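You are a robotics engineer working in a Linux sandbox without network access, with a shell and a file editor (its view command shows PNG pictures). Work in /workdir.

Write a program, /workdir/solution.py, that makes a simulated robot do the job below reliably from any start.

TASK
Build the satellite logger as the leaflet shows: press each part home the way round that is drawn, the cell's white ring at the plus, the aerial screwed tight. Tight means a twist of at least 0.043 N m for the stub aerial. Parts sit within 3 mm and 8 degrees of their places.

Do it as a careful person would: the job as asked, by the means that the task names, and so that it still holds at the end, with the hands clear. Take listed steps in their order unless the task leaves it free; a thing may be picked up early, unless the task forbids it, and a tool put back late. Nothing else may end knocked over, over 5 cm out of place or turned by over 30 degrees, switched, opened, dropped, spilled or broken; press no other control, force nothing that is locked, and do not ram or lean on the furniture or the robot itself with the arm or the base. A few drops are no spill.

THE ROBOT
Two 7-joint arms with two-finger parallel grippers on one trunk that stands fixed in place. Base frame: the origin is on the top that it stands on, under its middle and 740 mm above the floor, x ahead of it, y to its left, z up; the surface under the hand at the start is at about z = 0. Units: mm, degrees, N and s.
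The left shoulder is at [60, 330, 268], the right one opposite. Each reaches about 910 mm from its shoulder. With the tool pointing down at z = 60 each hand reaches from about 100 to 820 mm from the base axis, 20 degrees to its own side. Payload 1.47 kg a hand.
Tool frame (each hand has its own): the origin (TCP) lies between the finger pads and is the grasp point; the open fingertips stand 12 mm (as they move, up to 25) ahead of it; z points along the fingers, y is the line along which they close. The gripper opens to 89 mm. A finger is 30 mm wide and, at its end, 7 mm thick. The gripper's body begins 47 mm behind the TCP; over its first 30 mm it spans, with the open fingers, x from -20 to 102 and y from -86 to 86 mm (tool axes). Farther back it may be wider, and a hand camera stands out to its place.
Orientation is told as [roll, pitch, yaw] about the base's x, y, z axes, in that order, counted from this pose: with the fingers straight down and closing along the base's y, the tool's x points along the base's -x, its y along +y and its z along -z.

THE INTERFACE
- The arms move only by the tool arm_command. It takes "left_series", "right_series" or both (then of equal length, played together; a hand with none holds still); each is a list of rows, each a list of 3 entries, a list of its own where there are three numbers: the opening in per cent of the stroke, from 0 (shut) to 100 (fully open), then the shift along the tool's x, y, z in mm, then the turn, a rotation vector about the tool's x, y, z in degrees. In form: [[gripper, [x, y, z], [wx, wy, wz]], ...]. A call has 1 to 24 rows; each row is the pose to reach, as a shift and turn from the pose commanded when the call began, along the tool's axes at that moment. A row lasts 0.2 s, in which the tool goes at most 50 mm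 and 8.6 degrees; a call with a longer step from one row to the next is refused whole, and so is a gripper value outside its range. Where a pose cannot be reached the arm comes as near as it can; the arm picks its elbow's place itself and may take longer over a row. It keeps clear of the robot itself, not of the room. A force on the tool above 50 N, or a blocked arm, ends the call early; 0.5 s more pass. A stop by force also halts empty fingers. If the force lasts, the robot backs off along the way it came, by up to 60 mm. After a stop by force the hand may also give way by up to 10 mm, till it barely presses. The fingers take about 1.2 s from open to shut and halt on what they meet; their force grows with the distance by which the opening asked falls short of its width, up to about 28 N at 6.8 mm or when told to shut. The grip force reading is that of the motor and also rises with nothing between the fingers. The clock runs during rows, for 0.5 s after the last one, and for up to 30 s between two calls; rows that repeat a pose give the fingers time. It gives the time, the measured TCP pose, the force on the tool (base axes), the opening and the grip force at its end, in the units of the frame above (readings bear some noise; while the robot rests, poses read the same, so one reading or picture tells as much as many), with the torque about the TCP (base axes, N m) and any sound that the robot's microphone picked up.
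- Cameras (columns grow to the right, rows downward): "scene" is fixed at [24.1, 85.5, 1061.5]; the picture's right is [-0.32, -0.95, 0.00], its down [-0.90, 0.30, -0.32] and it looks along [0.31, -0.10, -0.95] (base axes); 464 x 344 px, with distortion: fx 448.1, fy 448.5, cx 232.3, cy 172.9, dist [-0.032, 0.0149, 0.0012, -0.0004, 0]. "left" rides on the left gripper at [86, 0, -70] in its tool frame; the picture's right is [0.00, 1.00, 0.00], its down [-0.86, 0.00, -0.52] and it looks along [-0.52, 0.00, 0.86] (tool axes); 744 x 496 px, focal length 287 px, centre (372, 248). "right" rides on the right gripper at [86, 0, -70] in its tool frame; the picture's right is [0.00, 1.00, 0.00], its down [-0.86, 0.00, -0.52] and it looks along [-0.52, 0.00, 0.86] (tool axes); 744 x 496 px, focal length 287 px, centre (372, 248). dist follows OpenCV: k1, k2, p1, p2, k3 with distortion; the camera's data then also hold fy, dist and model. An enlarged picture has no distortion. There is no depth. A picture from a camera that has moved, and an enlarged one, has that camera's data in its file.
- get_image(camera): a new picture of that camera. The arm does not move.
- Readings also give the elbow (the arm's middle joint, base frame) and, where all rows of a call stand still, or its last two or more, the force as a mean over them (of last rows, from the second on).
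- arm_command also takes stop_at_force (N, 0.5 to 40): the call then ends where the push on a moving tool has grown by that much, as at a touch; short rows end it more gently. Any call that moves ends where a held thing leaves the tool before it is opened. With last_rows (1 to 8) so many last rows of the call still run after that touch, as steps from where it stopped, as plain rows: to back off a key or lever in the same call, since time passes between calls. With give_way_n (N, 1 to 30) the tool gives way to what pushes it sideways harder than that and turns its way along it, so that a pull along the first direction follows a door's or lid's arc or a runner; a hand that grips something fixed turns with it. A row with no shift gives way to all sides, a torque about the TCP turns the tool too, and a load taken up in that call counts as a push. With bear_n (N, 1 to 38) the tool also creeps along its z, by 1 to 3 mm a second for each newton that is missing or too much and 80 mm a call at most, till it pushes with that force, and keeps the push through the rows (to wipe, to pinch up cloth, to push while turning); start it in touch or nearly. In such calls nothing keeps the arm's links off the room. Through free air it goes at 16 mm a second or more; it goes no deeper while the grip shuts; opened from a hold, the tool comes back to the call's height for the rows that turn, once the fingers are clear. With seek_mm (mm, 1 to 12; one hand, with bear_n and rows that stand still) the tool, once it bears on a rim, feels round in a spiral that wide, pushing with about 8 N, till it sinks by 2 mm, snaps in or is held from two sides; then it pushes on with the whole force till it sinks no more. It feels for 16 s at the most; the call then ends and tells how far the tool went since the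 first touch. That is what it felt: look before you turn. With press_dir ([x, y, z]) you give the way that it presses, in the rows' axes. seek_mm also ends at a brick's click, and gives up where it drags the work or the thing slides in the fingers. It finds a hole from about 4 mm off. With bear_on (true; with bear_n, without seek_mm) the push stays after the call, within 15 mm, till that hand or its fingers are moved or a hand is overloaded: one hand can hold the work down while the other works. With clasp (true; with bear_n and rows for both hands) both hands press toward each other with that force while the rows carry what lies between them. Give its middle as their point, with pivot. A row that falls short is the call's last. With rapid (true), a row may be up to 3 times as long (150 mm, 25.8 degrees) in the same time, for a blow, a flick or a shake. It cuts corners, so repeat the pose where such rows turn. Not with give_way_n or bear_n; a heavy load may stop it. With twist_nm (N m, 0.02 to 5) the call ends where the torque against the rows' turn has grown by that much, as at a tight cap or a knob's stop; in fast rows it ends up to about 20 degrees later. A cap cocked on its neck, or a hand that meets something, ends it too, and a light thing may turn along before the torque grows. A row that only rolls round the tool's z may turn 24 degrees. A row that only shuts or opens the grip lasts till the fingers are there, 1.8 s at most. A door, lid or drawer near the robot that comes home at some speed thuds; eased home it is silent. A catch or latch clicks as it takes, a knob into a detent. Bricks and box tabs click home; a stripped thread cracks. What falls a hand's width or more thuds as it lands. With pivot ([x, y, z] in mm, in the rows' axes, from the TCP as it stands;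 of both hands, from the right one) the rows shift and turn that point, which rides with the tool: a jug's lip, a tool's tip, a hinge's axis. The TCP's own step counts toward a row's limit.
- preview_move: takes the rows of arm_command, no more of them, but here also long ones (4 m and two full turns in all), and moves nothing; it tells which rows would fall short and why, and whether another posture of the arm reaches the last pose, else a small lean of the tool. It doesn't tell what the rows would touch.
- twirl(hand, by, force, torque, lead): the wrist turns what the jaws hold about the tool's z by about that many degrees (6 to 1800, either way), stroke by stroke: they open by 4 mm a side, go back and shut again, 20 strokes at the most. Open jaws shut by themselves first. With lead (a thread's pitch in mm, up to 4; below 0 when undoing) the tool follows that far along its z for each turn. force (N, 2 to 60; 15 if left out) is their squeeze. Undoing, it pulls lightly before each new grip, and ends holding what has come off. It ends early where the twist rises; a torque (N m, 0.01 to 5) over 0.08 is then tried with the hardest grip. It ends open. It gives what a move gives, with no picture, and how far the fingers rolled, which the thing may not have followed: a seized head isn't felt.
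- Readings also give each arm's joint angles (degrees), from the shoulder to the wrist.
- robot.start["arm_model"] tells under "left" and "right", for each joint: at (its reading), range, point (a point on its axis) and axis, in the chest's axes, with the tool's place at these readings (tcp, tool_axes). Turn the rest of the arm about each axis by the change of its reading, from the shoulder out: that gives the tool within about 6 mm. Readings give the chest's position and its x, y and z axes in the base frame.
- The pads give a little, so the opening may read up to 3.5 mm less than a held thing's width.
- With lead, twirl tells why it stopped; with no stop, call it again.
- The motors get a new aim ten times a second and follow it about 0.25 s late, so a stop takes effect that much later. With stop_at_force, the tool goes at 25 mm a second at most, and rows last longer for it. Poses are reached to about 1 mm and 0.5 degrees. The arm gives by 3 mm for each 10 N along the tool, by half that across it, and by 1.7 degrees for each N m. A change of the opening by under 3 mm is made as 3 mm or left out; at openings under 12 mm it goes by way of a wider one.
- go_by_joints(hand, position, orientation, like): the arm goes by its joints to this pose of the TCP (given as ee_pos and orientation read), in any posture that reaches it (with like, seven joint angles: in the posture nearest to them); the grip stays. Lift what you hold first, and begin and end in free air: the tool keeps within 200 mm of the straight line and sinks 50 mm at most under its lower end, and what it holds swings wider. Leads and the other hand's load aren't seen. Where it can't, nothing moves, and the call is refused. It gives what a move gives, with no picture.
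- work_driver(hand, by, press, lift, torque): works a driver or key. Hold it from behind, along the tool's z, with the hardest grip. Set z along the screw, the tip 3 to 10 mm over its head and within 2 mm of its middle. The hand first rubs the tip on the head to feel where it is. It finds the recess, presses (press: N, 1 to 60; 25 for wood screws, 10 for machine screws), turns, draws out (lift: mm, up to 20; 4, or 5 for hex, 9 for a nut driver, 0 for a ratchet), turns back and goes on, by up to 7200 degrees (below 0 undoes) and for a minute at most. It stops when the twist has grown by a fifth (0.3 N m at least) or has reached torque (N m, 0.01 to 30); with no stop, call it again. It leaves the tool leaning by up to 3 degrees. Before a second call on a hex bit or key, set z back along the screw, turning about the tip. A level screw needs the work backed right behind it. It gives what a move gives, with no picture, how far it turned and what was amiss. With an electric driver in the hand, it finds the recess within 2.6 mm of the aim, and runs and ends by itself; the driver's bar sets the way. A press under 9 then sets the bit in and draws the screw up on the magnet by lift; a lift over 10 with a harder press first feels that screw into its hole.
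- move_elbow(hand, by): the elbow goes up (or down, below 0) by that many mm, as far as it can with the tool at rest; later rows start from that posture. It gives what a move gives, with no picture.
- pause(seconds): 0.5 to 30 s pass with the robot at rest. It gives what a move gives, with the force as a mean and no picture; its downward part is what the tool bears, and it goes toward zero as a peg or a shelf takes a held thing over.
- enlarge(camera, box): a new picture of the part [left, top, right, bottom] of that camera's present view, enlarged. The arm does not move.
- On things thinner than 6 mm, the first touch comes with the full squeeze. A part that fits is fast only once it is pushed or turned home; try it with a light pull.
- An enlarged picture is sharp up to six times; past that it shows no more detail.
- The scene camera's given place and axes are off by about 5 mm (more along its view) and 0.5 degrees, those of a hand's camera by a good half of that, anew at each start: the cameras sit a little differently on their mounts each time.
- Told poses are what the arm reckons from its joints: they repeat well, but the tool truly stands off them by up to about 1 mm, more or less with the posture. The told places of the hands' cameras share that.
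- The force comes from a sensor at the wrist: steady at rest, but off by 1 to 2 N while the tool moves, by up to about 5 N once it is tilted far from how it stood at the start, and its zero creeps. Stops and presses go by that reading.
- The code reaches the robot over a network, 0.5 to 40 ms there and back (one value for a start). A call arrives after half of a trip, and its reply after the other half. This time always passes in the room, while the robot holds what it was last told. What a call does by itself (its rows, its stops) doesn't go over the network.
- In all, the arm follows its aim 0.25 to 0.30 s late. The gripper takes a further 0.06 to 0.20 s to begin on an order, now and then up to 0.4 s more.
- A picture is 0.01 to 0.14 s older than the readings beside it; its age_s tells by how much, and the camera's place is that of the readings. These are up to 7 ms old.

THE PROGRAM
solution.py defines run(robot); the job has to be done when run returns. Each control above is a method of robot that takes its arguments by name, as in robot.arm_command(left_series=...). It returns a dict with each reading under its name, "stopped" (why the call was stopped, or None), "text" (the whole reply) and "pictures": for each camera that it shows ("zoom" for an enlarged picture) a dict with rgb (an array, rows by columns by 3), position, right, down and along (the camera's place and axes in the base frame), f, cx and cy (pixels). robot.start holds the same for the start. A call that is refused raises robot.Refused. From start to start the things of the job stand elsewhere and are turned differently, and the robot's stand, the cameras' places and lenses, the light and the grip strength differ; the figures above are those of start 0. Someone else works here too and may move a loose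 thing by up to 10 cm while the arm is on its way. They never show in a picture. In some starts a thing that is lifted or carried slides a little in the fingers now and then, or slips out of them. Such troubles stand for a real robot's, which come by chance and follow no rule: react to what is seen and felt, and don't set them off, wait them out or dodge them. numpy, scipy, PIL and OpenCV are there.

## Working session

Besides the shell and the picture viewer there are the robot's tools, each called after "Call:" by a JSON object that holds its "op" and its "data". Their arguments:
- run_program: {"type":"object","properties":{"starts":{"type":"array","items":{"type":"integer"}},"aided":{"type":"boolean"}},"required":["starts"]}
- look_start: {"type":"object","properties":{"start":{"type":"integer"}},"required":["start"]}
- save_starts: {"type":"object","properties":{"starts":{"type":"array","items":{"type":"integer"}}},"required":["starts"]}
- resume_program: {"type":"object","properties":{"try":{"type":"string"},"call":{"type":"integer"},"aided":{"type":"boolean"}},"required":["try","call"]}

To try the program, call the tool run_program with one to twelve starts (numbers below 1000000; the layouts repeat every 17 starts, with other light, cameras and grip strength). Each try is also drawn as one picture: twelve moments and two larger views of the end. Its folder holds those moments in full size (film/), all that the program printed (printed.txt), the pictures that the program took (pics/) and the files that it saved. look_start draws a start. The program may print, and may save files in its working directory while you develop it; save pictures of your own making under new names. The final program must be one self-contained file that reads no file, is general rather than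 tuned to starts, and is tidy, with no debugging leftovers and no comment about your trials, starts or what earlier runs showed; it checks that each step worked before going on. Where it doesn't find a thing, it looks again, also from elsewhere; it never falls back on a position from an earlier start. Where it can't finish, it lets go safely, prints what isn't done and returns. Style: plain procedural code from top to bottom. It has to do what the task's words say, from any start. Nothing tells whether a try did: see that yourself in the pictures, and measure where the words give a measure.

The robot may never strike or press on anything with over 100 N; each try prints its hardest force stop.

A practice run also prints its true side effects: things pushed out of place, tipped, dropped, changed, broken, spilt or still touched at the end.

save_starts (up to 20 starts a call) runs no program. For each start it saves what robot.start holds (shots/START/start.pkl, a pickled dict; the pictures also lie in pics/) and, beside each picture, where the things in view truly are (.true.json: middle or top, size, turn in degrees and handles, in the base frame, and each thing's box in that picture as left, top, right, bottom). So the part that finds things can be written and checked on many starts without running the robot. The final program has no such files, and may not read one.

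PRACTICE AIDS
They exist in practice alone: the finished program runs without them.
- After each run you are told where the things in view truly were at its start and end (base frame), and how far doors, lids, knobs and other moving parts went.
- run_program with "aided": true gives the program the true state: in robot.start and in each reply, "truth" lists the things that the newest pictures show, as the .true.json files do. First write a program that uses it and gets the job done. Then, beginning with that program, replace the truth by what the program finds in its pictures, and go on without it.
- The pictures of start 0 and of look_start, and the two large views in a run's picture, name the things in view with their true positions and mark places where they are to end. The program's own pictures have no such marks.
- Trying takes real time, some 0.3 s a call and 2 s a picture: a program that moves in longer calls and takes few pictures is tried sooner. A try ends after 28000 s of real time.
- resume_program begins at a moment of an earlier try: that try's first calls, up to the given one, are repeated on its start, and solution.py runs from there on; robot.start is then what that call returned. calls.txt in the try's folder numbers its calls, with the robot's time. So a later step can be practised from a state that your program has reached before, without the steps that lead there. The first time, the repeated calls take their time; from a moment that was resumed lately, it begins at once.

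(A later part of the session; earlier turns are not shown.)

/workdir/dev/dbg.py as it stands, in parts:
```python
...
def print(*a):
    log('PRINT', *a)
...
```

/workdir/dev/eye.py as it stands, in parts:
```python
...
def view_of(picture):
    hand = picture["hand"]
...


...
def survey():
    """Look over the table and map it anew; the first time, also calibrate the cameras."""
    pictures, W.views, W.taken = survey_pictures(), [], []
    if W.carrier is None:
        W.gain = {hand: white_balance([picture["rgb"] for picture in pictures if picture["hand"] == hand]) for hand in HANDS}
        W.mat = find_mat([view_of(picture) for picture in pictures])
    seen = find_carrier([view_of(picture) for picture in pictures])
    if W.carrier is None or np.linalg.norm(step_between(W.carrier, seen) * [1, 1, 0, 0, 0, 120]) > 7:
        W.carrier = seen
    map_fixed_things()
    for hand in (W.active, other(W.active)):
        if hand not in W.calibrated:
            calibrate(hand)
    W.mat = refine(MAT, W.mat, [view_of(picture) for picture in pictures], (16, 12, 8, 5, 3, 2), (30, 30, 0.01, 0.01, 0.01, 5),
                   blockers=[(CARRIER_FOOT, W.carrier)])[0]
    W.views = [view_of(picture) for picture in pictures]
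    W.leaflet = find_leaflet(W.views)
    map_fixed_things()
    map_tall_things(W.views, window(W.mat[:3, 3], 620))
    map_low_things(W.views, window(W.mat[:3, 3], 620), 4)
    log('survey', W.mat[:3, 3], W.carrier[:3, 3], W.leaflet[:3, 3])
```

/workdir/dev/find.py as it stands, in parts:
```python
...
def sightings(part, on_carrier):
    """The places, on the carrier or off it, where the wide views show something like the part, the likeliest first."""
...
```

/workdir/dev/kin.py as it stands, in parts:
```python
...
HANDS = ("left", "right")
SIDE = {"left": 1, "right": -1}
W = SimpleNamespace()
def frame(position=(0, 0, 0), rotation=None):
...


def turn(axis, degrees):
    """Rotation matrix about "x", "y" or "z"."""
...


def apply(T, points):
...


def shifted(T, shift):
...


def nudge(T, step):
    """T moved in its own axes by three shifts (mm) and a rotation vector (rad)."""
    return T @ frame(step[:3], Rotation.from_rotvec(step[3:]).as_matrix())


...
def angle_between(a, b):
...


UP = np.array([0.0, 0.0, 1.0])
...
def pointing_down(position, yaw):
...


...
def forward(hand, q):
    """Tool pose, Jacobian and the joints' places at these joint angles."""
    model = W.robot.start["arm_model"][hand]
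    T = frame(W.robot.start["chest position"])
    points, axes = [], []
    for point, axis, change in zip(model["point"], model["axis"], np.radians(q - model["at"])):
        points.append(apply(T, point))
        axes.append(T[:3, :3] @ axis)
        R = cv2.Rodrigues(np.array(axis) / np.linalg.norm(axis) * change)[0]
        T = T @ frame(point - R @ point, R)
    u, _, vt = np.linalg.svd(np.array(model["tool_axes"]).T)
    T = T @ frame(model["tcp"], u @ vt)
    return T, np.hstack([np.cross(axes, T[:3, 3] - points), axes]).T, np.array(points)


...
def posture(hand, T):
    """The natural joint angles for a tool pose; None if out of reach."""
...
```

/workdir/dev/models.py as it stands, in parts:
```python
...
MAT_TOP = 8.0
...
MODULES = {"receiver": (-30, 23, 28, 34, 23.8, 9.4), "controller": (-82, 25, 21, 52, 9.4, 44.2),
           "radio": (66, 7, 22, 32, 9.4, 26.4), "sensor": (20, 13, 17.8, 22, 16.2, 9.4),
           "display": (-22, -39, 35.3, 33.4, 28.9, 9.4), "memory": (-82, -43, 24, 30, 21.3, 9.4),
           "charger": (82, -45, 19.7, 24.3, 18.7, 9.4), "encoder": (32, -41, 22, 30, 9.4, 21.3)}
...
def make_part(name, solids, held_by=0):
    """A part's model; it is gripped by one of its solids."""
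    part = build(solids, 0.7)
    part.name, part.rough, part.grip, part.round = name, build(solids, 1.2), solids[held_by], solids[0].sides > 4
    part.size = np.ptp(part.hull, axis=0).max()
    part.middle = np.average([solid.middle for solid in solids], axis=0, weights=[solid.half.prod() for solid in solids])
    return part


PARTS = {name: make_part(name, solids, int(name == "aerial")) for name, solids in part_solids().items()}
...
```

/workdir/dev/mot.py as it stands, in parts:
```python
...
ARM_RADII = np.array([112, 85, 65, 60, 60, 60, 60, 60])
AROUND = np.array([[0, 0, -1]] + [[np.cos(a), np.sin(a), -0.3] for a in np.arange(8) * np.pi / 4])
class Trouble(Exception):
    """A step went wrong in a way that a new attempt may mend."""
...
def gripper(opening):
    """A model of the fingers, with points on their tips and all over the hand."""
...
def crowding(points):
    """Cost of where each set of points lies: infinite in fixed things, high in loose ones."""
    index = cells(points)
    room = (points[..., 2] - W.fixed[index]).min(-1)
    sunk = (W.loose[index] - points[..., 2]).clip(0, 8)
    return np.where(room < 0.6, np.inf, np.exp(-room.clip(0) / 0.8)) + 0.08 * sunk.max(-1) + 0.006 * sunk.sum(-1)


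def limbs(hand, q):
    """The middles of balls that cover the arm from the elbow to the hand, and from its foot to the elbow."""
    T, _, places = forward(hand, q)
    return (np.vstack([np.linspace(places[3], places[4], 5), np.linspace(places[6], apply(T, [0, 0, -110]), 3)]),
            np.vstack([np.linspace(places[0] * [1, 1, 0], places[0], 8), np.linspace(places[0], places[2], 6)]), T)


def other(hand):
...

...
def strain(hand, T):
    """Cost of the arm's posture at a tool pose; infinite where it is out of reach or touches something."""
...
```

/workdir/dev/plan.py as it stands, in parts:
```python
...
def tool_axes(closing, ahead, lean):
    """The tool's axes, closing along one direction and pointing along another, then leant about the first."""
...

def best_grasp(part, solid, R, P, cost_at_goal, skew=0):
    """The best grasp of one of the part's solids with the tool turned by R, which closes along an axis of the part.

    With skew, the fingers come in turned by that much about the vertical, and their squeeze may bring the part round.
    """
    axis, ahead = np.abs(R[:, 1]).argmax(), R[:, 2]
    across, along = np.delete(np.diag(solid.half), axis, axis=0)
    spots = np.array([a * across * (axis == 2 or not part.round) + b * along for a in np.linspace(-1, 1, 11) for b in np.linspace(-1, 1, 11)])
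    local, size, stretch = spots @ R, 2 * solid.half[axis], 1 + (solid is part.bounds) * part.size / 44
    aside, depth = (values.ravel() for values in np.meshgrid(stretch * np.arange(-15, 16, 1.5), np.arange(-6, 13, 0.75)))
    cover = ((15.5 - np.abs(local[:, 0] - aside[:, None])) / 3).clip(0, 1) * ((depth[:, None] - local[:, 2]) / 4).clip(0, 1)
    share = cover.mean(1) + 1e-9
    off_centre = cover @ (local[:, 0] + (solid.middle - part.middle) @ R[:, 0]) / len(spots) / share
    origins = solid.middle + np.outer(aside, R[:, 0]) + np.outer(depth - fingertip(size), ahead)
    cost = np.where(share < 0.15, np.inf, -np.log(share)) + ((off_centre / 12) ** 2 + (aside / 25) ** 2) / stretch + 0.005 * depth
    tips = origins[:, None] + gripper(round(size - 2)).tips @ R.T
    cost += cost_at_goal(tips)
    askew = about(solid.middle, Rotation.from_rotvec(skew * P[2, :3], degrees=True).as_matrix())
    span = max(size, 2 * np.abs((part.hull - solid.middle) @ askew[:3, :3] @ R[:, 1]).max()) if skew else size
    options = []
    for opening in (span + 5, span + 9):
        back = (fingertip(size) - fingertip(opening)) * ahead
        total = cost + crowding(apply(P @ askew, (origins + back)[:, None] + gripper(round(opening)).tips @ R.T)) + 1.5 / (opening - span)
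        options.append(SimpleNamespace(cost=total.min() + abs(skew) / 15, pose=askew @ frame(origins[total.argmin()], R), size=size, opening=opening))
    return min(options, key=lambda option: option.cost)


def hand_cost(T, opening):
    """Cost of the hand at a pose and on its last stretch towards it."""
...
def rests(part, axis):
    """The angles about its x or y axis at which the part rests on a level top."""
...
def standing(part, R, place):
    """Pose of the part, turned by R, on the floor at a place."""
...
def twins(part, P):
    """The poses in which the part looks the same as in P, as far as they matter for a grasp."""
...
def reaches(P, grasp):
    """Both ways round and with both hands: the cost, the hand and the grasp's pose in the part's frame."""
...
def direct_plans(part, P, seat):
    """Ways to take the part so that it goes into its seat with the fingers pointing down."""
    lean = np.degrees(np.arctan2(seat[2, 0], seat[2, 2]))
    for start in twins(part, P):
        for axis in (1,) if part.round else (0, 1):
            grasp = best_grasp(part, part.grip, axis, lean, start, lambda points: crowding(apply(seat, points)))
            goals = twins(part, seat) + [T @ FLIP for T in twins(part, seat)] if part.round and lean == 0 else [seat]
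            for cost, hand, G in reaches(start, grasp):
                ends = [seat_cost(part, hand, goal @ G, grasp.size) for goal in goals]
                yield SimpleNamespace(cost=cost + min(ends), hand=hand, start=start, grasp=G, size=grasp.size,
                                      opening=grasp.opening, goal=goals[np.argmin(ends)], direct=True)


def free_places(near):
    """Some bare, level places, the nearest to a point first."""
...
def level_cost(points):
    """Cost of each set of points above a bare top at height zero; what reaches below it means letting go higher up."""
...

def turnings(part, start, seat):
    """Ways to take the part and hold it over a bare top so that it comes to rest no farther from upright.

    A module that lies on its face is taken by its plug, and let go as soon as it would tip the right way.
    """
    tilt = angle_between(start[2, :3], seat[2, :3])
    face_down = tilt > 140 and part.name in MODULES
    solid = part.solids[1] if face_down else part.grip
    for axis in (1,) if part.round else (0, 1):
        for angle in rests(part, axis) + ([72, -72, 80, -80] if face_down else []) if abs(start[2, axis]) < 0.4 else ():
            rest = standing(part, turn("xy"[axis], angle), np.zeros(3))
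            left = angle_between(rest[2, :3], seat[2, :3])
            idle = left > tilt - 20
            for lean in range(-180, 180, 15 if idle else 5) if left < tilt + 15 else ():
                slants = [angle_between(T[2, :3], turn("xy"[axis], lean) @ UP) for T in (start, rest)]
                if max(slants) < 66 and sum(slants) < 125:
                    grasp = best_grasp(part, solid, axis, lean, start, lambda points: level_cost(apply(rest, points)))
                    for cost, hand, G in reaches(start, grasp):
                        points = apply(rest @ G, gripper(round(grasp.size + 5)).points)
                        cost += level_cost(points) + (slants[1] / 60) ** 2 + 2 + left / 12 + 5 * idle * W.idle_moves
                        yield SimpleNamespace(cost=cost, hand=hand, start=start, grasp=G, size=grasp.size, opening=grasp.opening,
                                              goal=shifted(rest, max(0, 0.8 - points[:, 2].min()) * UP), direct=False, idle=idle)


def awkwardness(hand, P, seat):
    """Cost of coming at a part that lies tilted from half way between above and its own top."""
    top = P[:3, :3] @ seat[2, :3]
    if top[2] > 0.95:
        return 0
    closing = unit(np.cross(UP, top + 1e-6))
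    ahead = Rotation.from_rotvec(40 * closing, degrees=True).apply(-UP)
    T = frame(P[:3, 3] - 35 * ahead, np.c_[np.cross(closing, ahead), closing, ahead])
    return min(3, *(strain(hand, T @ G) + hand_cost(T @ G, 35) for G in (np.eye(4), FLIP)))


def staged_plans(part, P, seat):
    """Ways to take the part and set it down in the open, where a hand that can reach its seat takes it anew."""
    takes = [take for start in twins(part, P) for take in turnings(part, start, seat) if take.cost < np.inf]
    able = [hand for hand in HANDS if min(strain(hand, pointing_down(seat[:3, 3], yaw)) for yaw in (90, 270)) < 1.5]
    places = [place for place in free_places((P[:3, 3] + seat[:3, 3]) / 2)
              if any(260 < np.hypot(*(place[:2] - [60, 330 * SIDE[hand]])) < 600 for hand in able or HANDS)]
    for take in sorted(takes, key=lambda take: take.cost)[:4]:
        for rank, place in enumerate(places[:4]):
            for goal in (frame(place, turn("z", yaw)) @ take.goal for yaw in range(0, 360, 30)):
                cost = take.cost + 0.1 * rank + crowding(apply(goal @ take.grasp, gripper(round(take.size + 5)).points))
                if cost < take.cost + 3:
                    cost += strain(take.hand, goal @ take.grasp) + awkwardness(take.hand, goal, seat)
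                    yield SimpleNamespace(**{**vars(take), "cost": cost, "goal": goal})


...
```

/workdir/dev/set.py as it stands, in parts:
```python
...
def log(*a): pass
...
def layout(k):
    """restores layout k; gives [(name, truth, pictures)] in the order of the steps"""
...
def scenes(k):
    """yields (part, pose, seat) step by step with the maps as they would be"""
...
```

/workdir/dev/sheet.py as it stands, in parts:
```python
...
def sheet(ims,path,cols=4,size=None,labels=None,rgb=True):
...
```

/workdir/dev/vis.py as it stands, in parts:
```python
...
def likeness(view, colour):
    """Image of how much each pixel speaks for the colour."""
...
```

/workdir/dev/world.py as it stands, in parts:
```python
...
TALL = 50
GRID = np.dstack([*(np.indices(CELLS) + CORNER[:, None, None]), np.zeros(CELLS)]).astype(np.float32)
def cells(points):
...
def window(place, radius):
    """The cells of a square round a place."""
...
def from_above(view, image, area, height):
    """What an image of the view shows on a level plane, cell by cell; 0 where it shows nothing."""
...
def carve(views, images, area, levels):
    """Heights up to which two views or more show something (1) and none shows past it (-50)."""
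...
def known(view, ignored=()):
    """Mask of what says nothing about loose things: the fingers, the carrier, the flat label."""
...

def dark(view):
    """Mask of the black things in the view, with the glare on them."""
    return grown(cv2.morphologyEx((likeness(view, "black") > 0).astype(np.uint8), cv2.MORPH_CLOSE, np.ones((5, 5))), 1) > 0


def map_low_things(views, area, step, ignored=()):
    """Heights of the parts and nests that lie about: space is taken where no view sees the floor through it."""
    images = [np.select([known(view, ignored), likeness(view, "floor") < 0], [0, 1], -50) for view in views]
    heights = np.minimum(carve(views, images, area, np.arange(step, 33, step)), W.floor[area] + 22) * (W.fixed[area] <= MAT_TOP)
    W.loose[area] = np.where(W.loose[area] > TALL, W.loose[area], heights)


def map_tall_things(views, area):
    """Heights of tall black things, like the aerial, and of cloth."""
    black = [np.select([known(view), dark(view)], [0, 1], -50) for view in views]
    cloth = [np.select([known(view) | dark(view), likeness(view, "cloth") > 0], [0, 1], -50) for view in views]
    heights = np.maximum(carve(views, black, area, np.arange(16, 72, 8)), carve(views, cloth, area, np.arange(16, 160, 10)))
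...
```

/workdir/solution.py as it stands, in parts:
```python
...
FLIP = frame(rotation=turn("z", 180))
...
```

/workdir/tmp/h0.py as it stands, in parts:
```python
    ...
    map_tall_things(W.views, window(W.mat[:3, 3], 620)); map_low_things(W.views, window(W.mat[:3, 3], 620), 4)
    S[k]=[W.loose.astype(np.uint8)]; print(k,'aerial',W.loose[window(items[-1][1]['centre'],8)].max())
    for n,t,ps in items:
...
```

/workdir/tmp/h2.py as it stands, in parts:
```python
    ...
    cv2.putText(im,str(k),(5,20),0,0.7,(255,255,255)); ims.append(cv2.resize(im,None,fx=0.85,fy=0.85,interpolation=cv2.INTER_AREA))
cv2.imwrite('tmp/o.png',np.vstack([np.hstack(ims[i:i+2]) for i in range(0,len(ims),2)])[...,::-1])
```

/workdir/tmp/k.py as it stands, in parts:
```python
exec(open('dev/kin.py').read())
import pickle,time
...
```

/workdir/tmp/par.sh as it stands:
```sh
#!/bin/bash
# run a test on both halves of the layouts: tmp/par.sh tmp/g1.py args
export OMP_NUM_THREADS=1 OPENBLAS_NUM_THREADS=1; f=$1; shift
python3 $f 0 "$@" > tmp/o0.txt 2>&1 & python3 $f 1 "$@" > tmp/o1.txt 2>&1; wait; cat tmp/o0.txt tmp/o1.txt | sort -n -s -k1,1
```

```bash
cd /workdir && python3 - <<'E'
s=open('dev/plan.py').read()
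s=s.replace("cost_at_goal, skew=0):","cost_at_goal, stretch=1, skew=0):")
s=s.replace('''    With skew, the fingers come in turned by that much about the vertical, and their squeeze may bring the part round.
''','''    Stretch lets the pads take it nearer its end. Skew turns the fingers about the vertical; their squeeze may bring the part round.
''')
s=s.replace("    local, size, stretch = spots @ R, 2 * solid.half[axis], 1 + (solid is part.bounds) * part.size / 44\n","    local, size = spots @ R, 2 * solid.half[axis]\n")
s=s.replace('''    tips = origins[:, None] + gripper(round(size - 2)).tips @ R.T
    cost += cost_at_goal(tips)
''','''    cost += cost_at_goal(origins[:, None] + gripper(round(size - 2)).tips @ R.T)
''')
s=s.replace("for opening in (span + 5, span + 9):","for opening in np.minimum(span + np.array([5, 9]), 88):").replace("1.5 / (opening - span)","1.5 / max(opening - span, 0.01)")
s=s.replace("grasp = best_grasp(part, part.grip, axis, lean, start, lambda points: crowding(apply(seat, points)))","grasp = best_grasp(part, part.grip, tool_axes(np.eye(3)[axis], -UP, lean), start, lambda points: crowding(apply(seat, points)))")
a=s.index('def turnings'); b=s.index('def awkwardness')
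s=s[:a]+'''def face_down(part, P):
    return part.name in MODULES and P[2, 2] < -0.77


def carries(part, start, rest, R, **options):
    """Ways to take the part with the tool turned by R and to hold it as in rest; a module on its face is taken by its plug."""
    by_plug = face_down(part, start)
    solid = part.solids[1] if by_plug else part.bounds if abs(R[2, 1]) > 0.9 else part.grip
    grasp = best_grasp(part, solid, R, start, lambda tips: level_cost(apply(rest, tips)) + np.where(by_plug & (tips[..., 2].max(1) > -1), np.inf, 0), **options)
    for cost, hand, G in reaches(start, grasp):
        points = apply(rest @ G, gripper(round(grasp.size + 5)).points)
        yield SimpleNamespace(cost=cost + level_cost(points) + (angle_between((rest @ G)[:3, 2], -UP) / 60) ** 2 + 2, hand=hand, start=start, grasp=G,
                              size=grasp.size, opening=grasp.opening, goal=shifted(rest, max(0, 0.8 - points[:, 2].min()) * UP),
                              kind="shift" if options else "turn")


def turnings(part, start, seat):
    """Ways to set the part down nearer upright; a module on its face is let go as soon as it would tip the right way."""
    for axis in (1,) if part.round else (0, 1):
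        for angle in rests(part, axis) + [72, -72, 80, -80] * face_down(part, start) if abs(start[2, axis]) < 0.4 else ():
            rest = standing(part, turn("xy"[axis], angle), np.zeros(3))
            for lean in range(-180, 180, 5) if tilt(rest, seat) < tilt(start, seat) - 20 else ():
                R = tool_axes(np.eye(3)[axis], -UP, lean)
                slants = [angle_between(-T[2, :3], R[:, 2]) for T in (start, rest)]
                if max(slants) < 66 and sum(slants) < 125:
                    yield from carries(part, start, rest, R)


def shiftings(part, start):
    """Ways to fetch the part out of a tight place and to set it down as it lies."""
    rest, standing_rod = standing(part, start[:3, :3], np.zeros(3)), part.round and abs(start[2, 2]) > 0.9
    for axis in (1, 2) if part.round else (0, 1, 2):
        for lean, skew in product(range(-60, 61, 15), (0,) if standing_rod else (0, -20, 20, -40, 40)) if abs(start[2, axis]) < 0.4 else ():
            yield from carries(part, start, rest, tool_axes(np.eye(3)[axis], -start[2, :3], lean), stretch=1 + part.size / 44, skew=skew)


def tilt(P, seat):
    """By how many degrees a part in the pose P is tilted from the way it sits in its seat."""
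    return angle_between(P[2, :3], seat[2, :3])


'''+s[b:]
a=s.index('def staged_plans')
s=s[:a]+'''def staged_plans(part, P, seat, takes):
    """The best of these takes, each with places in the open where a hand that can reach the seat takes the part anew."""
    able = [hand for hand in HANDS if min(strain(hand, pointing_down(seat[:3, 3], yaw)) for yaw in (90, 270)) < 1.5]
    places = [place for place in free_places((P[:3, 3] + seat[:3, 3]) / 2)
              if any(260 < np.hypot(*(place[:2] - [60, 330 * SIDE[hand]])) < 600 for hand in able or HANDS)]
    takes = [(take.cost + tilt(take.goal, seat) / 12 + 5 * W.shifts * (take.kind == "shift"), take) for take in takes]
    for least, take in sorted(takes, key=lambda entry: entry[0])[:5]:
        for rank, place in enumerate(places[:4]):
            for goal in (frame(place, turn("z", yaw)) @ take.goal for yaw in range(0, 360, 30)):
                cost = least + 0.1 * rank + crowding(apply(goal @ take.grasp, gripper(round(take.size + 5)).points))
                if cost < least + 3:
                    cost += strain(take.hand, goal @ take.grasp) + awkwardness(take.hand, goal, seat)
                    yield SimpleNamespace(**{**vars(take), "cost": cost, "goal": goal})


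def choose_plan(part, P, seat):
    plans, starts = list(direct_plans(part, P, seat)), twins(part, P)
    if all(plan.cost > 4 for plan in plans):
        plans += staged_plans(part, P, seat, (take for start in starts for take in turnings(part, start, seat)))
    if all(plan.cost > 4 + tilt(P, seat) / 12 for plan in plans):
        plans += staged_plans(part, P, seat, (take for start in starts for take in shiftings(part, start)))
    if all(plan.cost == np.inf for plan in plans):
        raise Trouble("no way to grip it")
    return min(plans, key=lambda plan: plan.cost)
'''
s=s.replace("goal=goals[np.argmin(ends)], direct=True)",'goal=goals[np.argmin(ends)], kind="seat")')
open('dev/plan.py','w').write(s)
s=open('dev/kin.py').read()
s=s.replace('''def nudge(''','''def about(point, R):
    """The turn by R about a point."""
    return frame(point - R @ point, R)


def nudge(''',1).replace('''        R = cv2.Rodrigues(np.array(axis) / np.linalg.norm(axis) * change)[0]
        T = T @ frame(point - R @ point, R)
''','''        T = T @ about(point, cv2.Rodrigues(np.array(axis) / np.linalg.norm(axis) * change)[0])
''')
open('dev/kin.py','w').write(s)
s=open('dev/models.py').read()
s=s.replace('''    part.size = np.ptp(part.hull, axis=0).max()
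''','''    low, high = part.hull.min(0), part.hull.max(0)
    part.size, part.bounds = (high - low).max(), SimpleNamespace(middle=(low + high) / 2, half=(high - low) / 2)
''')
open('dev/models.py','w').write(s)
s=open('dev/mot.py').read()
s=s.replace('''    sunk = (W.loose[index] - points[..., 2]).clip(0, 8)
    return np.where(room < 0.6, np.inf, np.exp(-room.clip(0) / 0.8)) + 0.08 * sunk.max(-1) + 0.006 * sunk.sum(-1)''','''    sunk = (W.loose[index] - points[..., 2]).clip(0, 10)
    return np.where(room < 0.6, np.inf, np.exp(-room.clip(0) / 0.8)) + 0.6 * sunk.max(-1) + 0.006 * sunk.sum(-1)''')
s=s.replace('''    T, _, places = forward(hand, q)
    return (np.vstack([np.linspace(places[3], places[4], 5), np.linspace(places[6], apply(T, [0, 0, -110]), 3)]),
            np.vstack([np.linspace(places[0] * [1, 1, 0], places[0], 8), np.linspace(places[0], places[2], 6)]), T)''','''    T, J, places = forward(hand, q)
    shoulder = places[0] + np.outer([-45, 45], J[3:, 1])
    return (np.vstack([np.linspace(places[3], places[4], 5), np.linspace(places[6], apply(T, [0, 0, -110]), 3)]),
            np.vstack([np.linspace(places[0] * [1, 1, 0], places[0], 8), shoulder, np.linspace(places[0], places[2], 6)]), T)''')
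open('dev/mot.py','w').write(s)
E
sed -i 's/W.idle_moves/W.shifts/g' dev/set.py dev/off.py
cat > tmp/h1.py <<'E'
exec(open('dev/set.py').read())
def chain(part,P,seat):
    line=''; note=False; W.shifts=0
    for stage in range(6):
        try: plan=choose_plan(part,P,seat)
        except Trouble: return line+' NONE',True
        pts=apply(plan.start@plan.grasp,gripper(round(plan.opening)).points); sunk=(W.loose[cells(pts)]-pts[:,2]).max()
        skew=np.degrees(np.arccos(np.abs(plan.grasp[:3,1]).max().clip(0,1)))
        line+=' %s%s%.1f/%.0f%s%s'%(plan.hand[0],dict(seat='D',turn='T',shift='I')[plan.kind],plan.cost,angle_between((plan.start@plan.grasp)[:3,2],-UP),'s%.0f'%skew if skew>5 else 'z' if abs(plan.grasp[2,1])>.9 else '','!%.0f'%sunk if sunk>2 else '')
        note|=sunk>2 or stage>1 or plan.kind=='shift' or (plan.kind=='seat' and plan.cost>3.5)
        W.active=plan.hand
        if plan.kind=='seat': break
        W.shifts=(W.shifts+1)*(plan.kind=='shift'); P=plan.goal
    return line,note
if __name__=='__main__':
  for k in range(int(sys.argv[1]),17,2):
    out=[]
    for part,P,seat in scenes(k):
        c=apply(P,part.middle); line,note=chain(part,P,seat)
        if note: out.append('%s(%.0f,%.0f,t%.0f)%s'%(part.name[:4],c[0],c[1],tilt(P,seat),line))
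    print(k,' | '.join(out),flush=True)
E
time tmp/par.sh tmp/h1.py
```

```text
Traceback (most recent call last):
  File "/workdir/tmp/h1.py", line 19, in <module>
    c=apply(P,part.middle); line,note=chain(part,P,seat)
                                      ~~~~~^^^^^^^^^^^^^
  File "/workdir/tmp/h1.py", line 5, in chain
    try: plan=choose_plan(part,P,seat)
              ~~~~~~~~~~~^^^^^^^^^^^^^
  File "<string>", line 194, in choose_plan
  File "<string>", line 181, in staged_plans
  File "<string>", line 194, in <genexpr>
  File "<string>", line 143, in turnings
TypeError: can't multiply sequence by non-int of type 'numpy.bool'
Traceback (most recent call last):
  File "/workdir/tmp/h1.py", line 19, in <module>
    c=apply(P,part.middle); line,note=chain(part,P,seat)
                                      ~~~~~^^^^^^^^^^^^^
  File "/workdir/tmp/h1.py", line 5, in chain
    try: plan=choose_plan(part,P,seat)
              ~~~~~~~~~~~^^^^^^^^^^^^^
  File "<string>", line 194, in choose_plan
  File "<string>", line 181, in staged_plans
  File "<string>", line 194, in <genexpr>
  File "<string>", line 143, in turnings
TypeError: can't multiply sequence by non-int of type 'numpy.bool'
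real	0m10.943s
user	0m14.930s
sys	0m1.261s
```

```bash
cd /workdir && sed -i 's/rests(part, axis) + \[72, -72, 80, -80\] \* face_down(part, start) if/rests(part, axis) + ([72, -72, 80, -80] if face_down(part, start) else []) if/' dev/plan.py && time tmp/par.sh tmp/h1.py
```

```text
0 rece(202,299,t1) lI4.6/30 lD0.5/1 | cont(189,83,t1) lI3.2/0 lD1.0/1 | char(363,-449,t1) rI5.8/30s20 rD0.5/1 | enco(208,-357,t112) rI14.2/30 rT8.6/22 rD2.0/45 | aeri(323,-383,t0) rI2.7/15 lD2.0/0
1 cell(442,-207,t5) rI3.0/0z rD1.1/0 | disp(253,278,t0) lI3.5/15 lD0.7/0 | enco(314,-246,t112) rT9.7/2 rT4.0/40 rD0.3/0
2 term(377,-265,t90) rI11.2/0z rT6.1/60 rD0.7/0 | rece(177,351,t2) lI5.3/30 lD0.8/2 | cont(86,168,t3) lI5.5/30 lD1.2/3 | disp(252,276,t1) lI3.6/15 lD0.7/1 | char(167,-318,t5) rI5.7/30 rD0.5/5 | enco(177,-31,t112) rI12.7/0 rT8.6/22 rD1.9/45 | knob(116,-253,t1) rI5.1/45 rD0.7/1
3 term(218,-445,t89) rI11.9/15z rT7.0/29 rD0.8/0 | cell(348,-304,t1) rI2.9/0z rD1.2/0 | radi(205,236,t0) lI3.9/15 lD0.3/0
4 term(455,-234,t90) rI11.3/1 rT6.4/55 rD0.7/0 | term(261,-376,t90) rI11.6/15 rT6.0/60 rD0.7/0 | cont(60,194,t0) lI5.9/45 lD1.1/0 | char(146,-131,t1) rI3.3/15 rD0.5/1 | knob(226,-448,t1) rI3.8/15 rD1.0/1 | aeri(324,-383,t0) rI2.5/15 lD4.6/0
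5 term(475,-92,t90) rI11.4/0z rT7.0/25 lD0.8/0 | term(246,-330,t89) rI13.4/30z rT6.8/50 rD0.7/0 | rece(227,299,t2) lI4.3/15 lD0.4/2 | memo(120,-40,t1) rI4.3/15 rD0.6/1 | enco(221,-270,t112) rI13.4/30 rT8.6/27 rT3.9/40 rD0.4/0 | aeri(324,-383,t0) rI2.5/15 lD2.1/0
6 term(449,54,t89) lI11.1/1z lT5.8/64 lD0.7/0 | term(156,-220,t92) rI13.0/30 rT7.0/52 rD0.8/0 | rece(167,162,t0) rD3.7/0 | cont(258,400,t0) lI3.4/15 lD1.0/0 | disp(252,277,t0) lI3.5/15 lD0.7/0 | memo(202,352,t0) lI4.5/30 lD0.5/0 | char(63,-186,t1) rI4.6/30 rD0.4/0 | knob(123,-129,t1) rI3.6/15 rD0.7/1
7 term(148,-390,t89) rI13.1/30z rT6.7/29 rD0.7/0 | cont(86,146,t1) lI4.8/15 lD1.1/1 | char(287,-546,t0) rI6.1/30s20 lD1.6/0 | enco(333,-517,t112) rI15.6/30s20 rT8.6/22 rD2.3/45 | knob(190,-234,t1) rI4.5/30 rD1.0/1 | aeri(325,-482,t0) rI2.5/0 rD7.2/0
8 term(400,119,t90) lI11.1/1z lT6.6/26 lD0.9/0 | term(261,-267,t89) rI13.4/15s20 rT7.0/30 rD0.9/0 | rece(238,384,t1) lI3.8/15 lD0.7/1 | cont(73,152,t0) lI4.4/30 lD1.2/0 | disp(203,326,t0) lI4.5/30 lD0.8/0 | memo(95,439,t0) lI4.4/30 lD0.8/0 | char(141,-257,t1) lI8.7/45s20 lD0.4/1 | enco(252,-151,t112) lT12.2/52!3 lD2.0/45
9 term(472,-80,t90) lI11.4/0z lT7.4/30 lD0.7/0 | term(246,-440,t90) rI13.6/45z rT7.0/30 rD0.7/0 | rece(215,278,t1) lI4.0/15 lD0.5/1 | radi(167,214,t0) lI4.2/30 lD0.4/0 | char(132,-155,t1) rI3.5/15 rD0.5/1 | knob(284,-445,t1) rI4.2/30 rD0.9/1 | aeri(323,-383,t0) rI2.5/15 rD4.3/0
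10 term(379,-301,t90) rI11.3/0z rT6.5/55 rD0.7/0 | cont(185,230,t0) lI5.3/30 lD1.0/0 | memo(86,55,t0) lI4.7/30 rD1.2/0 | enco(267,-436,t0) rI19.3/15!92 rD0.3/0 | knob(93,-146,t0) rI3.8/30 rD0.7/0
11 term(366,-473,t91) rI41.4/60z!145 rT5.8/56 rD0.7/0 | char(205,-335,t1) rI4.8/30 rD0.3/1 | enco(240,-269,t112) rI14.1/21z rT8.6/26 rD1.9/45
12 term(412,-114,t90) lI11.3/0z lT8.9/45 lD0.7/0 | term(321,-299,t90) rI13.2/30z rT6.7/55 rD0.9/0 | cell(411,-171,t9) rI2.8/0z rD1.2/0 | rece(222,442,t2) lI3.8/15 lD0.4/2 | cont(49,150,t0) lI6.2/15 lD1.1/0 | disp(252,328,t0) lI3.6/15 lD0.8/0 | char(384,-272,t1) rI4.4/30 rD0.3/1 | knob(103,-38,t1) rI4.0/30 lD1.7/1
13 cont(68,236,t0) lI4.9/30 lD1.5/0 | radi(75,107,t0) lI3.9/15 lD0.4/0 | memo(123,37,t0) lI3.9/15 lD0.6/0 | char(248,-371,t1) rI6.9/30s40 rD0.6/1
14 term(506,-216,t90) lI12.5/15z lT6.0/55 lD0.8/0 | term(369,-526,t90) rI11.9/15z rT6.7/50 rD0.7/0 | cont(97,-111,t0) rI4.7/15 rD1.0/0 | radi(126,173,t0) lI4.0/15 rD0.6/0 | char(216,-450,t1) rI3.3/15 lD1.6/1 | enco(207,-332,t122) rI14.4/30 rT8.8/32 rD2.3/45 | aeri(324,-483,t1) rI2.5/0 rD7.2/0
15 term(398,-337,t91) rI12.8/30z rT6.8/56 rD0.8/0 | radi(210,400,t0) lI3.7/15 lD0.4/0 | disp(252,277,t0) lI3.5/15 lD0.7/0 | char(63,-148,t1) rI4.8/15 rD0.3/1 | enco(439,-199,t112) rT9.2/7 rT3.9/40 rD0.3/0
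16 cell(366,-252,t0) rI2.9/0z rD1.3/0 | cont(190,324,t1) lI4.7/30 lD1.1/1 | disp(253,276,t0) lI3.6/15 lD0.7/1 | memo(147,207,t1) lI4.5/30 lD0.4/1 | char(281,-335,t2) rI4.7/30 rD0.4/2 | knob(202,-283,t1) rI3.8/30 rD0.8/1
real	4m22.781s
user	7m13.544s
sys	0m16.727s
```

```bash
cd /workdir && cat > tmp/h6.py <<'E'
exec(open('dev/set.py').read())
ims=[]
for a in sys.argv[1:]:
    k,i=map(int,a.split(':')); items=layout(k); n,t,ps=items[i]; V=[view_of(p) for p in ps[-3:]]
    for j,(part,P,seat) in enumerate(scenes(k)):
        if j==i: break
    area=window(apply(P,part.middle),45); fl=W.floor[cells(apply(P,part.middle))]
    h=(W.loose[area]-W.floor[area]).clip(0); hm=cv2.applyColorMap((h/24*255).clip(0,255).astype(np.uint8),cv2.COLORMAP_TURBO)[...,::-1]
    pl=list(direct_plans(part,P,seat)) or [t for s in twins(part,P) for t in turnings(part,s,seat)]
    L=W.loose.copy(); W.loose[:]=0; p0=list(direct_plans(part,P,seat)) or [t for s in twins(part,P) for t in turnings(part,s,seat)]; W.loose=L
    b=min(pl,key=lambda p:p.cost) if pl else None
    ph=[cv2.resize(gam(from_above(v,v.rgb,area,fl),0.7),(270,270)) for v in V[::2]]; hm=cv2.resize(hm,(270,270),interpolation=0)
    for im in ph+[hm]:
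        for p in (apply(b.start@b.grasp,gripper(round(b.opening)).tips) if b else []):
            q=(p-GRID[area][0,0]+.5)*3; cv2.circle(im,(int(q[1]),int(q[0])),0,(255,255,255))
    cv2.putText(hm,'%s %s %.1f (%.1f)'%(a,n,b.cost if b else np.inf,min([p.cost for p in p0]+[99])),(3,14),0,0.45,(255,255,255))
    ims+=ph+[hm]
sheet(ims,'tmp/o.png',6)
E
python3 tmp/h6.py 1:7 4:11 5:0 16:8 0:3 1:2 7:12 9:11
```

```text
(no output)
```

View /workdir/tmp/o.png

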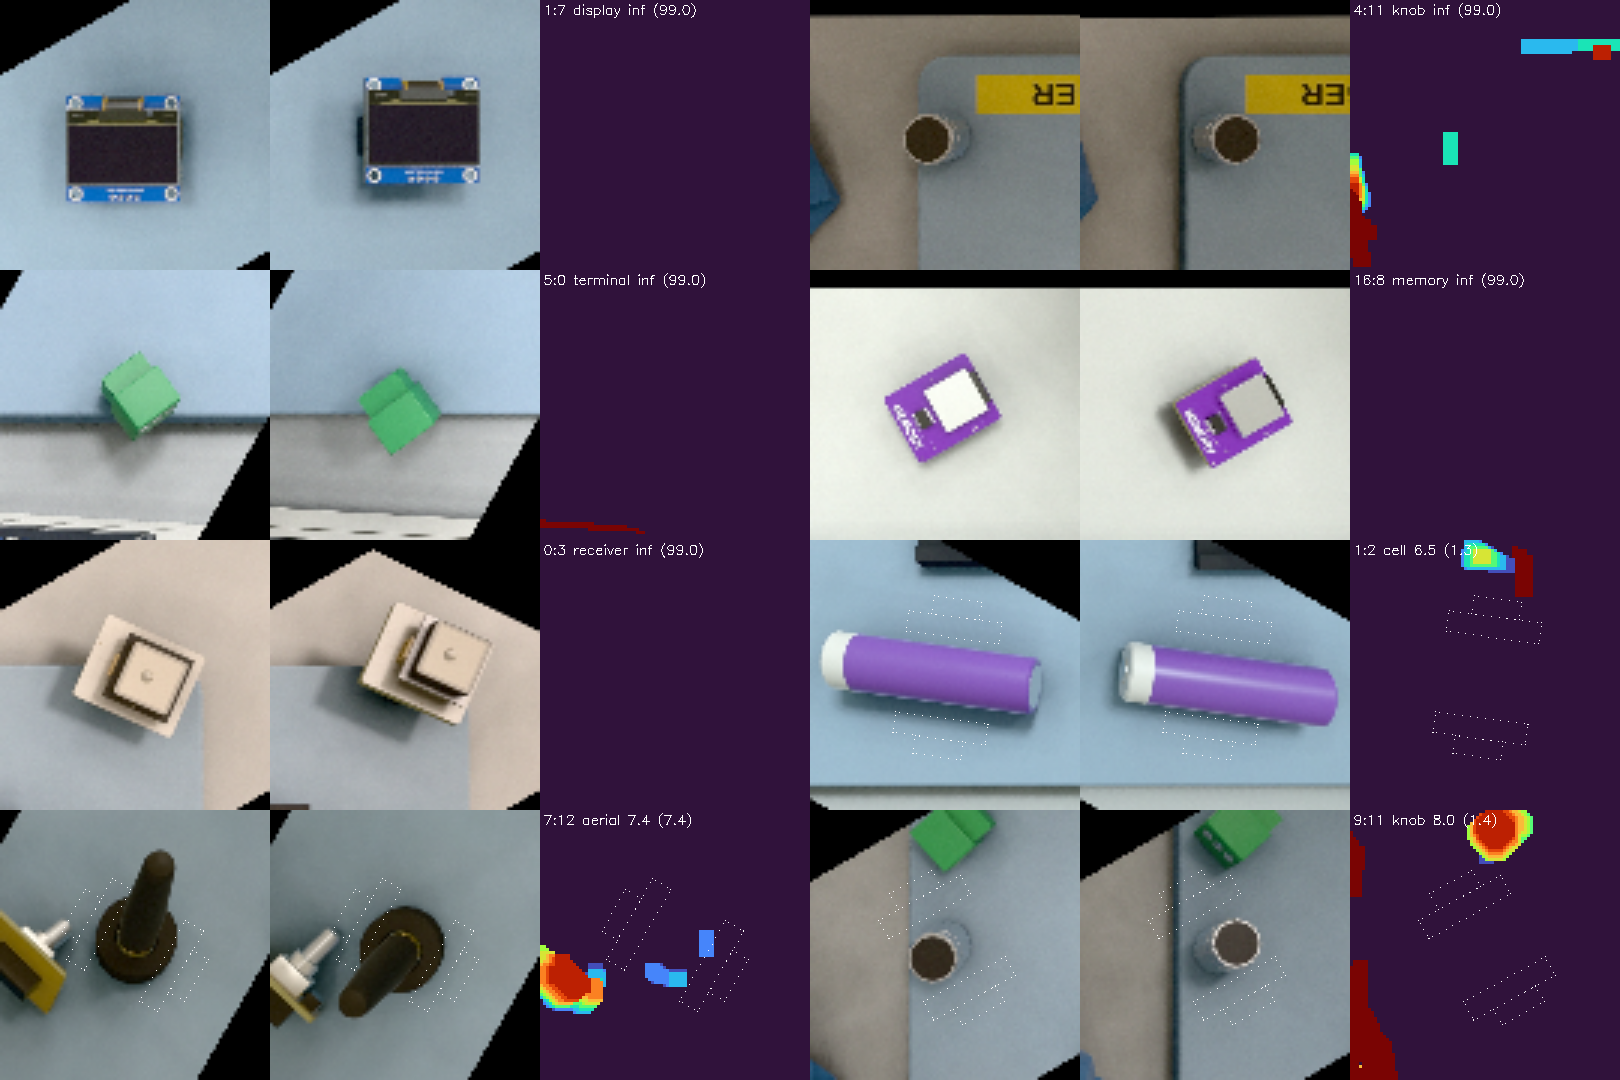

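```bash
cd /workdir && python3 - <<'E'
s=open('dev/world.py').read()
a=s.index('def dark(view)'); b=s.index('def map_low_things')
s=s[:a]+s[b:]
a=s.index('def map_tall_things')
s=s[:a]+'''def map_cloth(views, area):
    """Heights of a heap of cloth; its black folds say nothing."""
    images = [np.select([known(view) | (likeness(view, "black") > 0), likeness(view, "cloth") > 0], [0, 1], -50) for view in views]
    heights = carve(views, images, area, np.arange(16, 160, 10))
    W.loose[area] = heights * (heights > TALL) * (GRID[area][..., 0] > 130) * (W.fixed[area] <= MAT_TOP)
'''
open('dev/world.py','w').write(s)
s=open('dev/eye.py').read().replace('map_tall_things','map_cloth').replace("    log('survey'",'''    for place in sightings(PARTS["aerial"], False)[:1]:
        W.loose[window(place, 8)] = place[2] + 32
    log('survey\'''')
open('dev/eye.py','w').write(s)
s=open('tmp/h0.py').read().replace('map_tall_things','map_cloth').replace("    S[k]=[W.loose","    t0=time.time(); pl=sightings(PARTS['aerial'],False)[0]; W.loose[window(pl,8)]=pl[2]+32; print(k,pl-items[-1][1]['centre'],time.time()-t0)\n    S[k]=[W.loose").replace("; print(k,'aerial',W.loose[window(items[-1][1]['centre'],8)].max())","")
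open('tmp/h0.py','w').write(s)
E
sed -i 's/map_tall_things/map_cloth/' tmp/h2.py; tmp/par.sh tmp/h0.py
cat > tmp/k2.py <<'E'
exec(open('dev/set.py').read())
for a in sys.argv[1:]:
    k,i=map(int,a.split(':'))
    for j,(part,P,seat) in enumerate(scenes(k)):
        if j==i: break
    c=apply(P,part.middle); print(a,part.name,c)
    for hand in HANDS:
        for yaw in (0,90,180,270):
            T=pointing_down(c+20*UP,yaw); q=posture(hand,T)
            if q is None: continue
            outer, inner, T = limbs(hand, q); oo,oi,_=W.parked[other(hand)]; inner=np.vstack([inner,oi])
            points= outer[:, None] + ARM_RADII[:, None, None] * AROUND
            print('  ',hand,yaw,q.round(0),'%.1f'%strain(hand,T),'apart %.0f %.0f'%(cdist(np.vstack([outer, T[:3, 3]]), oo).min() - 190, cdist(outer, oi).min() - 110),'room %.0f'%(cdist(apply(T, gripper(40).points[::5]), inner) - np.where(inner[:, 2] > 200, 95, 55)).min(),'trunk %.0f'%(np.hypot(outer[:, 0], outer[:, 1]).min() - 128),(points[..., 2] < W.fixed[cells(points)]).any(),'hand %.1f'%hand_cost(T,30))
E
python3 tmp/k2.py 1:7 7:12 5:0 16:8
```

```text
0 [-0.32 -0.4  -2.4 ] 5.141087055206299
1 [ 0.71  0.26 -2.21] 5.230520248413086
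2 [ 1.19 -0.99 -1.47] 5.000483274459839
3 [-0.26  1.73 -2.36] 5.053125619888306
4 [ 0.54  0.36 -1.85] 4.943722724914551
5 [ 0.   -0.01 -2.43] 4.875288486480713
6 [-0.2   1.32 -2.02] 4.736540794372559
7 [ 1.19  0.85 -4.21] 5.154454231262207
8 [-1.44  0.58 -2.43] 4.982034683227539
9 [-0.57  0.99 -3.2 ] 4.699987411499023
10 [-0.02  0.75 -1.89] 4.974986791610718
11 [-0.85  0.67 -2.11] 4.983187198638916
11 terminal 0.7484766557199352 [ 366.27 -473.36    8.44] [ 368. -474.    9.] [-1.    0.   -0.01]
12 [-0.08 -0.55 -1.84] 5.183429479598999
13 [-1.29  1.6  -1.13] 4.73714280128479
14 [ 0.76  0.47 -2.42] 4.962031841278076
15 [-0.16  1.36 -3.59] 4.855096817016602
16 [-0.73  0.59 -2.38] 4.696519374847412
1:7 display [252.96 277.71  19.84]
   left 0 [  15.  -33.   -0.  183.    0.   31. -165.] inf apart 391 441 room 32 trunk 207 False hand 0.0
   left 90 [ 15. -33.  -0. 183.   0.  31. -75.] inf apart 391 441 room 51 trunk 207 False hand 0.0
   left 180 [ 15. -33.  -0. 183.   0.  31.  15.] inf apart 391 441 room 44 trunk 207 False hand 0.0
   left 270 [ 15. -33.  -0. 183.   0.  31. 105.] inf apart 391 441 room 50 trunk 207 False hand 0.0
   right 0 [  72.   45.    0.   83.    0.   52. -108.] inf apart 137 57 room 32 trunk 31 True hand 0.0
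   right 90 [ 72.  45.   0.  83.   0.  52. 162.] inf apart 137 57 room 36 trunk 31 True hand 0.0
   right 180 [72. 45.  0. 83.  0. 52. 72.] inf apart 137 57 room 33 trunk 31 True hand 0.0
   right 270 [ 72.  45.   0.  83.   0.  52. -18.] inf apart 137 57 room 36 trunk 31 True hand 0.0
7:12 aerial [ 324.59 -482.45   33.86]
   right 0 [-30. -10.  -0. 162.   0.  28. 150.] 0.1 apart 380 438 room 126 trunk 207 False hand 0.0
   right 90 [-30. -10.  -0. 162.   0.  28.  60.] 0.1 apart 380 438 room 140 trunk 207 False hand 7.3
   right 180 [-30. -10.  -0. 162.   0.  28. -30.] 0.1 apart 380 438 room 138 trunk 207 False hand 0.0
   right 270 [ -30.  -10.   -0.  162.    0.   28. -120.] 0.1 apart 380 438 room 143 trunk 207 False hand 0.0
5:0 terminal [474.61 -91.78  14.1 ]
   left 0 [  45.   37.    0.   98.   -0.   45. -135.] 0.3 apart 285 310 room 260 trunk 147 False hand 0.3
   left 90 [ 45.  37.   0.  98.  -0.  45. -45.] 0.3 apart 285 310 room 281 trunk 147 False hand 0.3
   left 180 [45. 37.  0. 98. -0. 45. 45.] 0.3 apart 285 310 room 278 trunk 147 False hand 0.3
   left 270 [ 45.  37.   0.  98.  -0.  45. 135.] 0.3 apart 285 310 room 278 trunk 147 False hand 0.3
   right 0 [  30.   20.    0.  127.    0.   33. -150.] 0.1 apart 345 411 room 292 trunk 190 False hand 0.3
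   right 90 [ 30.  20.   0. 127.   0.  33. 120.] 0.1 apart 345 411 room 317 trunk 190 False hand 0.3
   right 180 [ 30.  20.   0. 127.   0.  33.  30.] 0.1 apart 345 411 room 311 trunk 190 False hand 0.3
   right 270 [ 30.  20.   0. 127.   0.  33. -60.] 0.1 apart 345 411 room 313 trunk 190 False hand 0.3
16:8 memory [147.   206.59   7.26]
   left 0 [  55.  -55.    0.  193.    0.   41. -125.] inf apart 390 407 room 4 trunk 126 False hand 0.1
   left 90 [ 55. -55.   0. 193.   0.  42. -35.] inf apart 390 407 room 2 trunk 126 False hand 0.1
   left 180 [ 55. -55.   0. 193.   0.  41.  55.] inf apart 390 407 room -0 trunk 126 False hand 0.1
   left 270 [ 55. -55.   0. 193.   0.  41. 145.] inf apart 390 407 room 8 trunk 126 False hand 0.1
   right 0 [ 81.  30.   0. 111.  -0.  38. -99.] inf apart 117 31 room 4 trunk -15 True hand 0.1
   right 90 [ 81.  30.   0. 111.  -0.  38. 171.] inf apart 117 31 room 2 trunk -15 True hand 0.1
   right 180 [ 81.  30.   0. 111.  -0.  38.  81.] inf apart 117 31 room -0 trunk -15 True hand 0.1
   right 270 [ 81.  30.   0. 111.  -0.  38.  -9.] inf apart 117 31 room 8 trunk -15 True hand 0.1
```

```bash
cd /workdir && cat > tmp/k3.py <<'E'
exec(open('dev/set.py').read())
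for k in (7,4,9,0):
    for j,(part,P,seat) in enumerate(scenes(k)):
        if j==12: break
    pl=sorted(direct_plans(part,P,seat),key=lambda p:p.cost); b=pl[0]
    print(k,seat[:3,3],[(p.hand[0],round(p.cost,1)) for p in pl[:6]],'tcp in part',b.grasp[:3,3])
    for hand in HANDS:
        print('  ',hand,' '.join('%.0f:%.1f+%.1f'%(posture(hand,g@b.grasp)[6],hand_cost(g@b.grasp,17),strain(hand,g@b.grasp)) for g in twins(part,seat)+[T@FLIP for T in twins(part,seat)] if posture(hand,g@b.grasp) is not None))
E
python3 tmp/k3.py
```

```text
7 [ 331.06 -270.21   38.16] [('r', np.float64(7.4)), ('r', np.float64(7.4)), ('r', np.float64(7.4)), ('r', np.float64(7.4)), ('r', np.float64(12.4)), ('r', np.float64(12.4))] tcp in part [-0.05  0.   31.38]
   left 156:0.0+0.6 -174:0.0+inf -144:0.0+0.6 -114:0.0+0.6 -84:0.0+0.6 -54:0.0+0.6 -24:0.0+0.6 6:0.0+0.6 36:0.0+0.6 66:0.0+0.6 96:0.0+0.6 126:0.0+0.6
   right -78:0.0+0.2 -108:0.0+0.2 -138:0.0+0.2 -168:0.0+0.5 162:0.0+0.3 132:0.0+0.2 102:0.0+0.2 72:0.0+0.2 42:0.0+0.2 12:0.0+0.2 -18:0.0+0.2 -48:0.0+0.2
4 [252.79 -36.52  38.47] [('r', np.float64(4.8)), ('r', np.float64(4.8)), ('r', np.float64(4.8)), ('r', np.float64(5.2)), ('r', np.float64(11.7)), ('r', np.float64(12.8))] tcp in part [-0.01  0.   31.38]
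   left 58:0.0+0.0 88:0.0+0.0 118:0.0+0.0 148:0.0+0.1 179:0.0+inf -151:0.0+0.1 -121:0.0+0.0 -91:0.0+0.0 -61:0.0+0.0 -31:0.0+0.0 -1:0.0+0.0 28:0.0+0.0
   right 61:0.0+0.0 31:0.0+0.0 1:0.0+0.0 -29:0.0+0.0 -59:0.0+0.0 -89:0.0+0.0 -119:0.0+0.0 -149:0.0+0.1 -179:0.0+inf 151:0.0+0.1 121:0.0+0.0 91:0.0+0.0
9 [ 329.16 -171.24   38.41] [('r', np.float64(4.6)), ('r', np.float64(4.6)), ('r', np.float64(4.6)), ('r', np.float64(5.0)), ('r', np.float64(11.5)), ('r', np.float64(12.8))] tcp in part [-0.02  0.   31.38]
   left 152:0.0+0.2 -178:0.0+inf -148:0.0+0.2 -118:0.0+0.2 -88:0.0+0.2 -58:0.0+0.2 -28:0.0+0.2 2:0.0+0.2 32:0.0+0.2 62:0.0+0.2 92:0.0+0.2 122:0.0+0.2
   right -59:0.0+0.1 -89:0.0+0.1 -119:0.0+0.1 -149:0.0+0.1 -179:0.0+inf 151:0.0+0.1 121:0.0+0.1 91:0.0+0.1 61:0.0+0.1 31:0.0+0.1 1:0.0+0.1 -29:0.0+0.1
0 [ 329.91 -172.25   38.52] [('r', np.float64(4.7)), ('r', np.float64(4.7)), ('r', np.float64(4.7)), ('r', np.float64(5.1)), ('r', np.float64(12.2)), ('r', np.float64(12.6))] tcp in part [-0.01  0.   32.13]
   left 152:0.0+0.3 -178:0.0+inf -148:0.0+0.2 -118:0.0+0.2 -88:0.0+0.2 -58:0.0+0.2 -28:0.0+0.2 2:0.0+0.2 32:0.0+0.2 62:0.0+0.2 92:0.0+0.2 122:0.0+0.2
   right -60:0.0+0.1 -90:0.0+0.1 -120:0.0+0.1 -150:0.0+0.1 -180:0.0+inf 150:0.0+0.1 120:0.0+0.1 90:0.0+0.1 60:0.0+0.1 30:0.0+0.1 0:0.0+0.1 -30:0.0+0.1
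```

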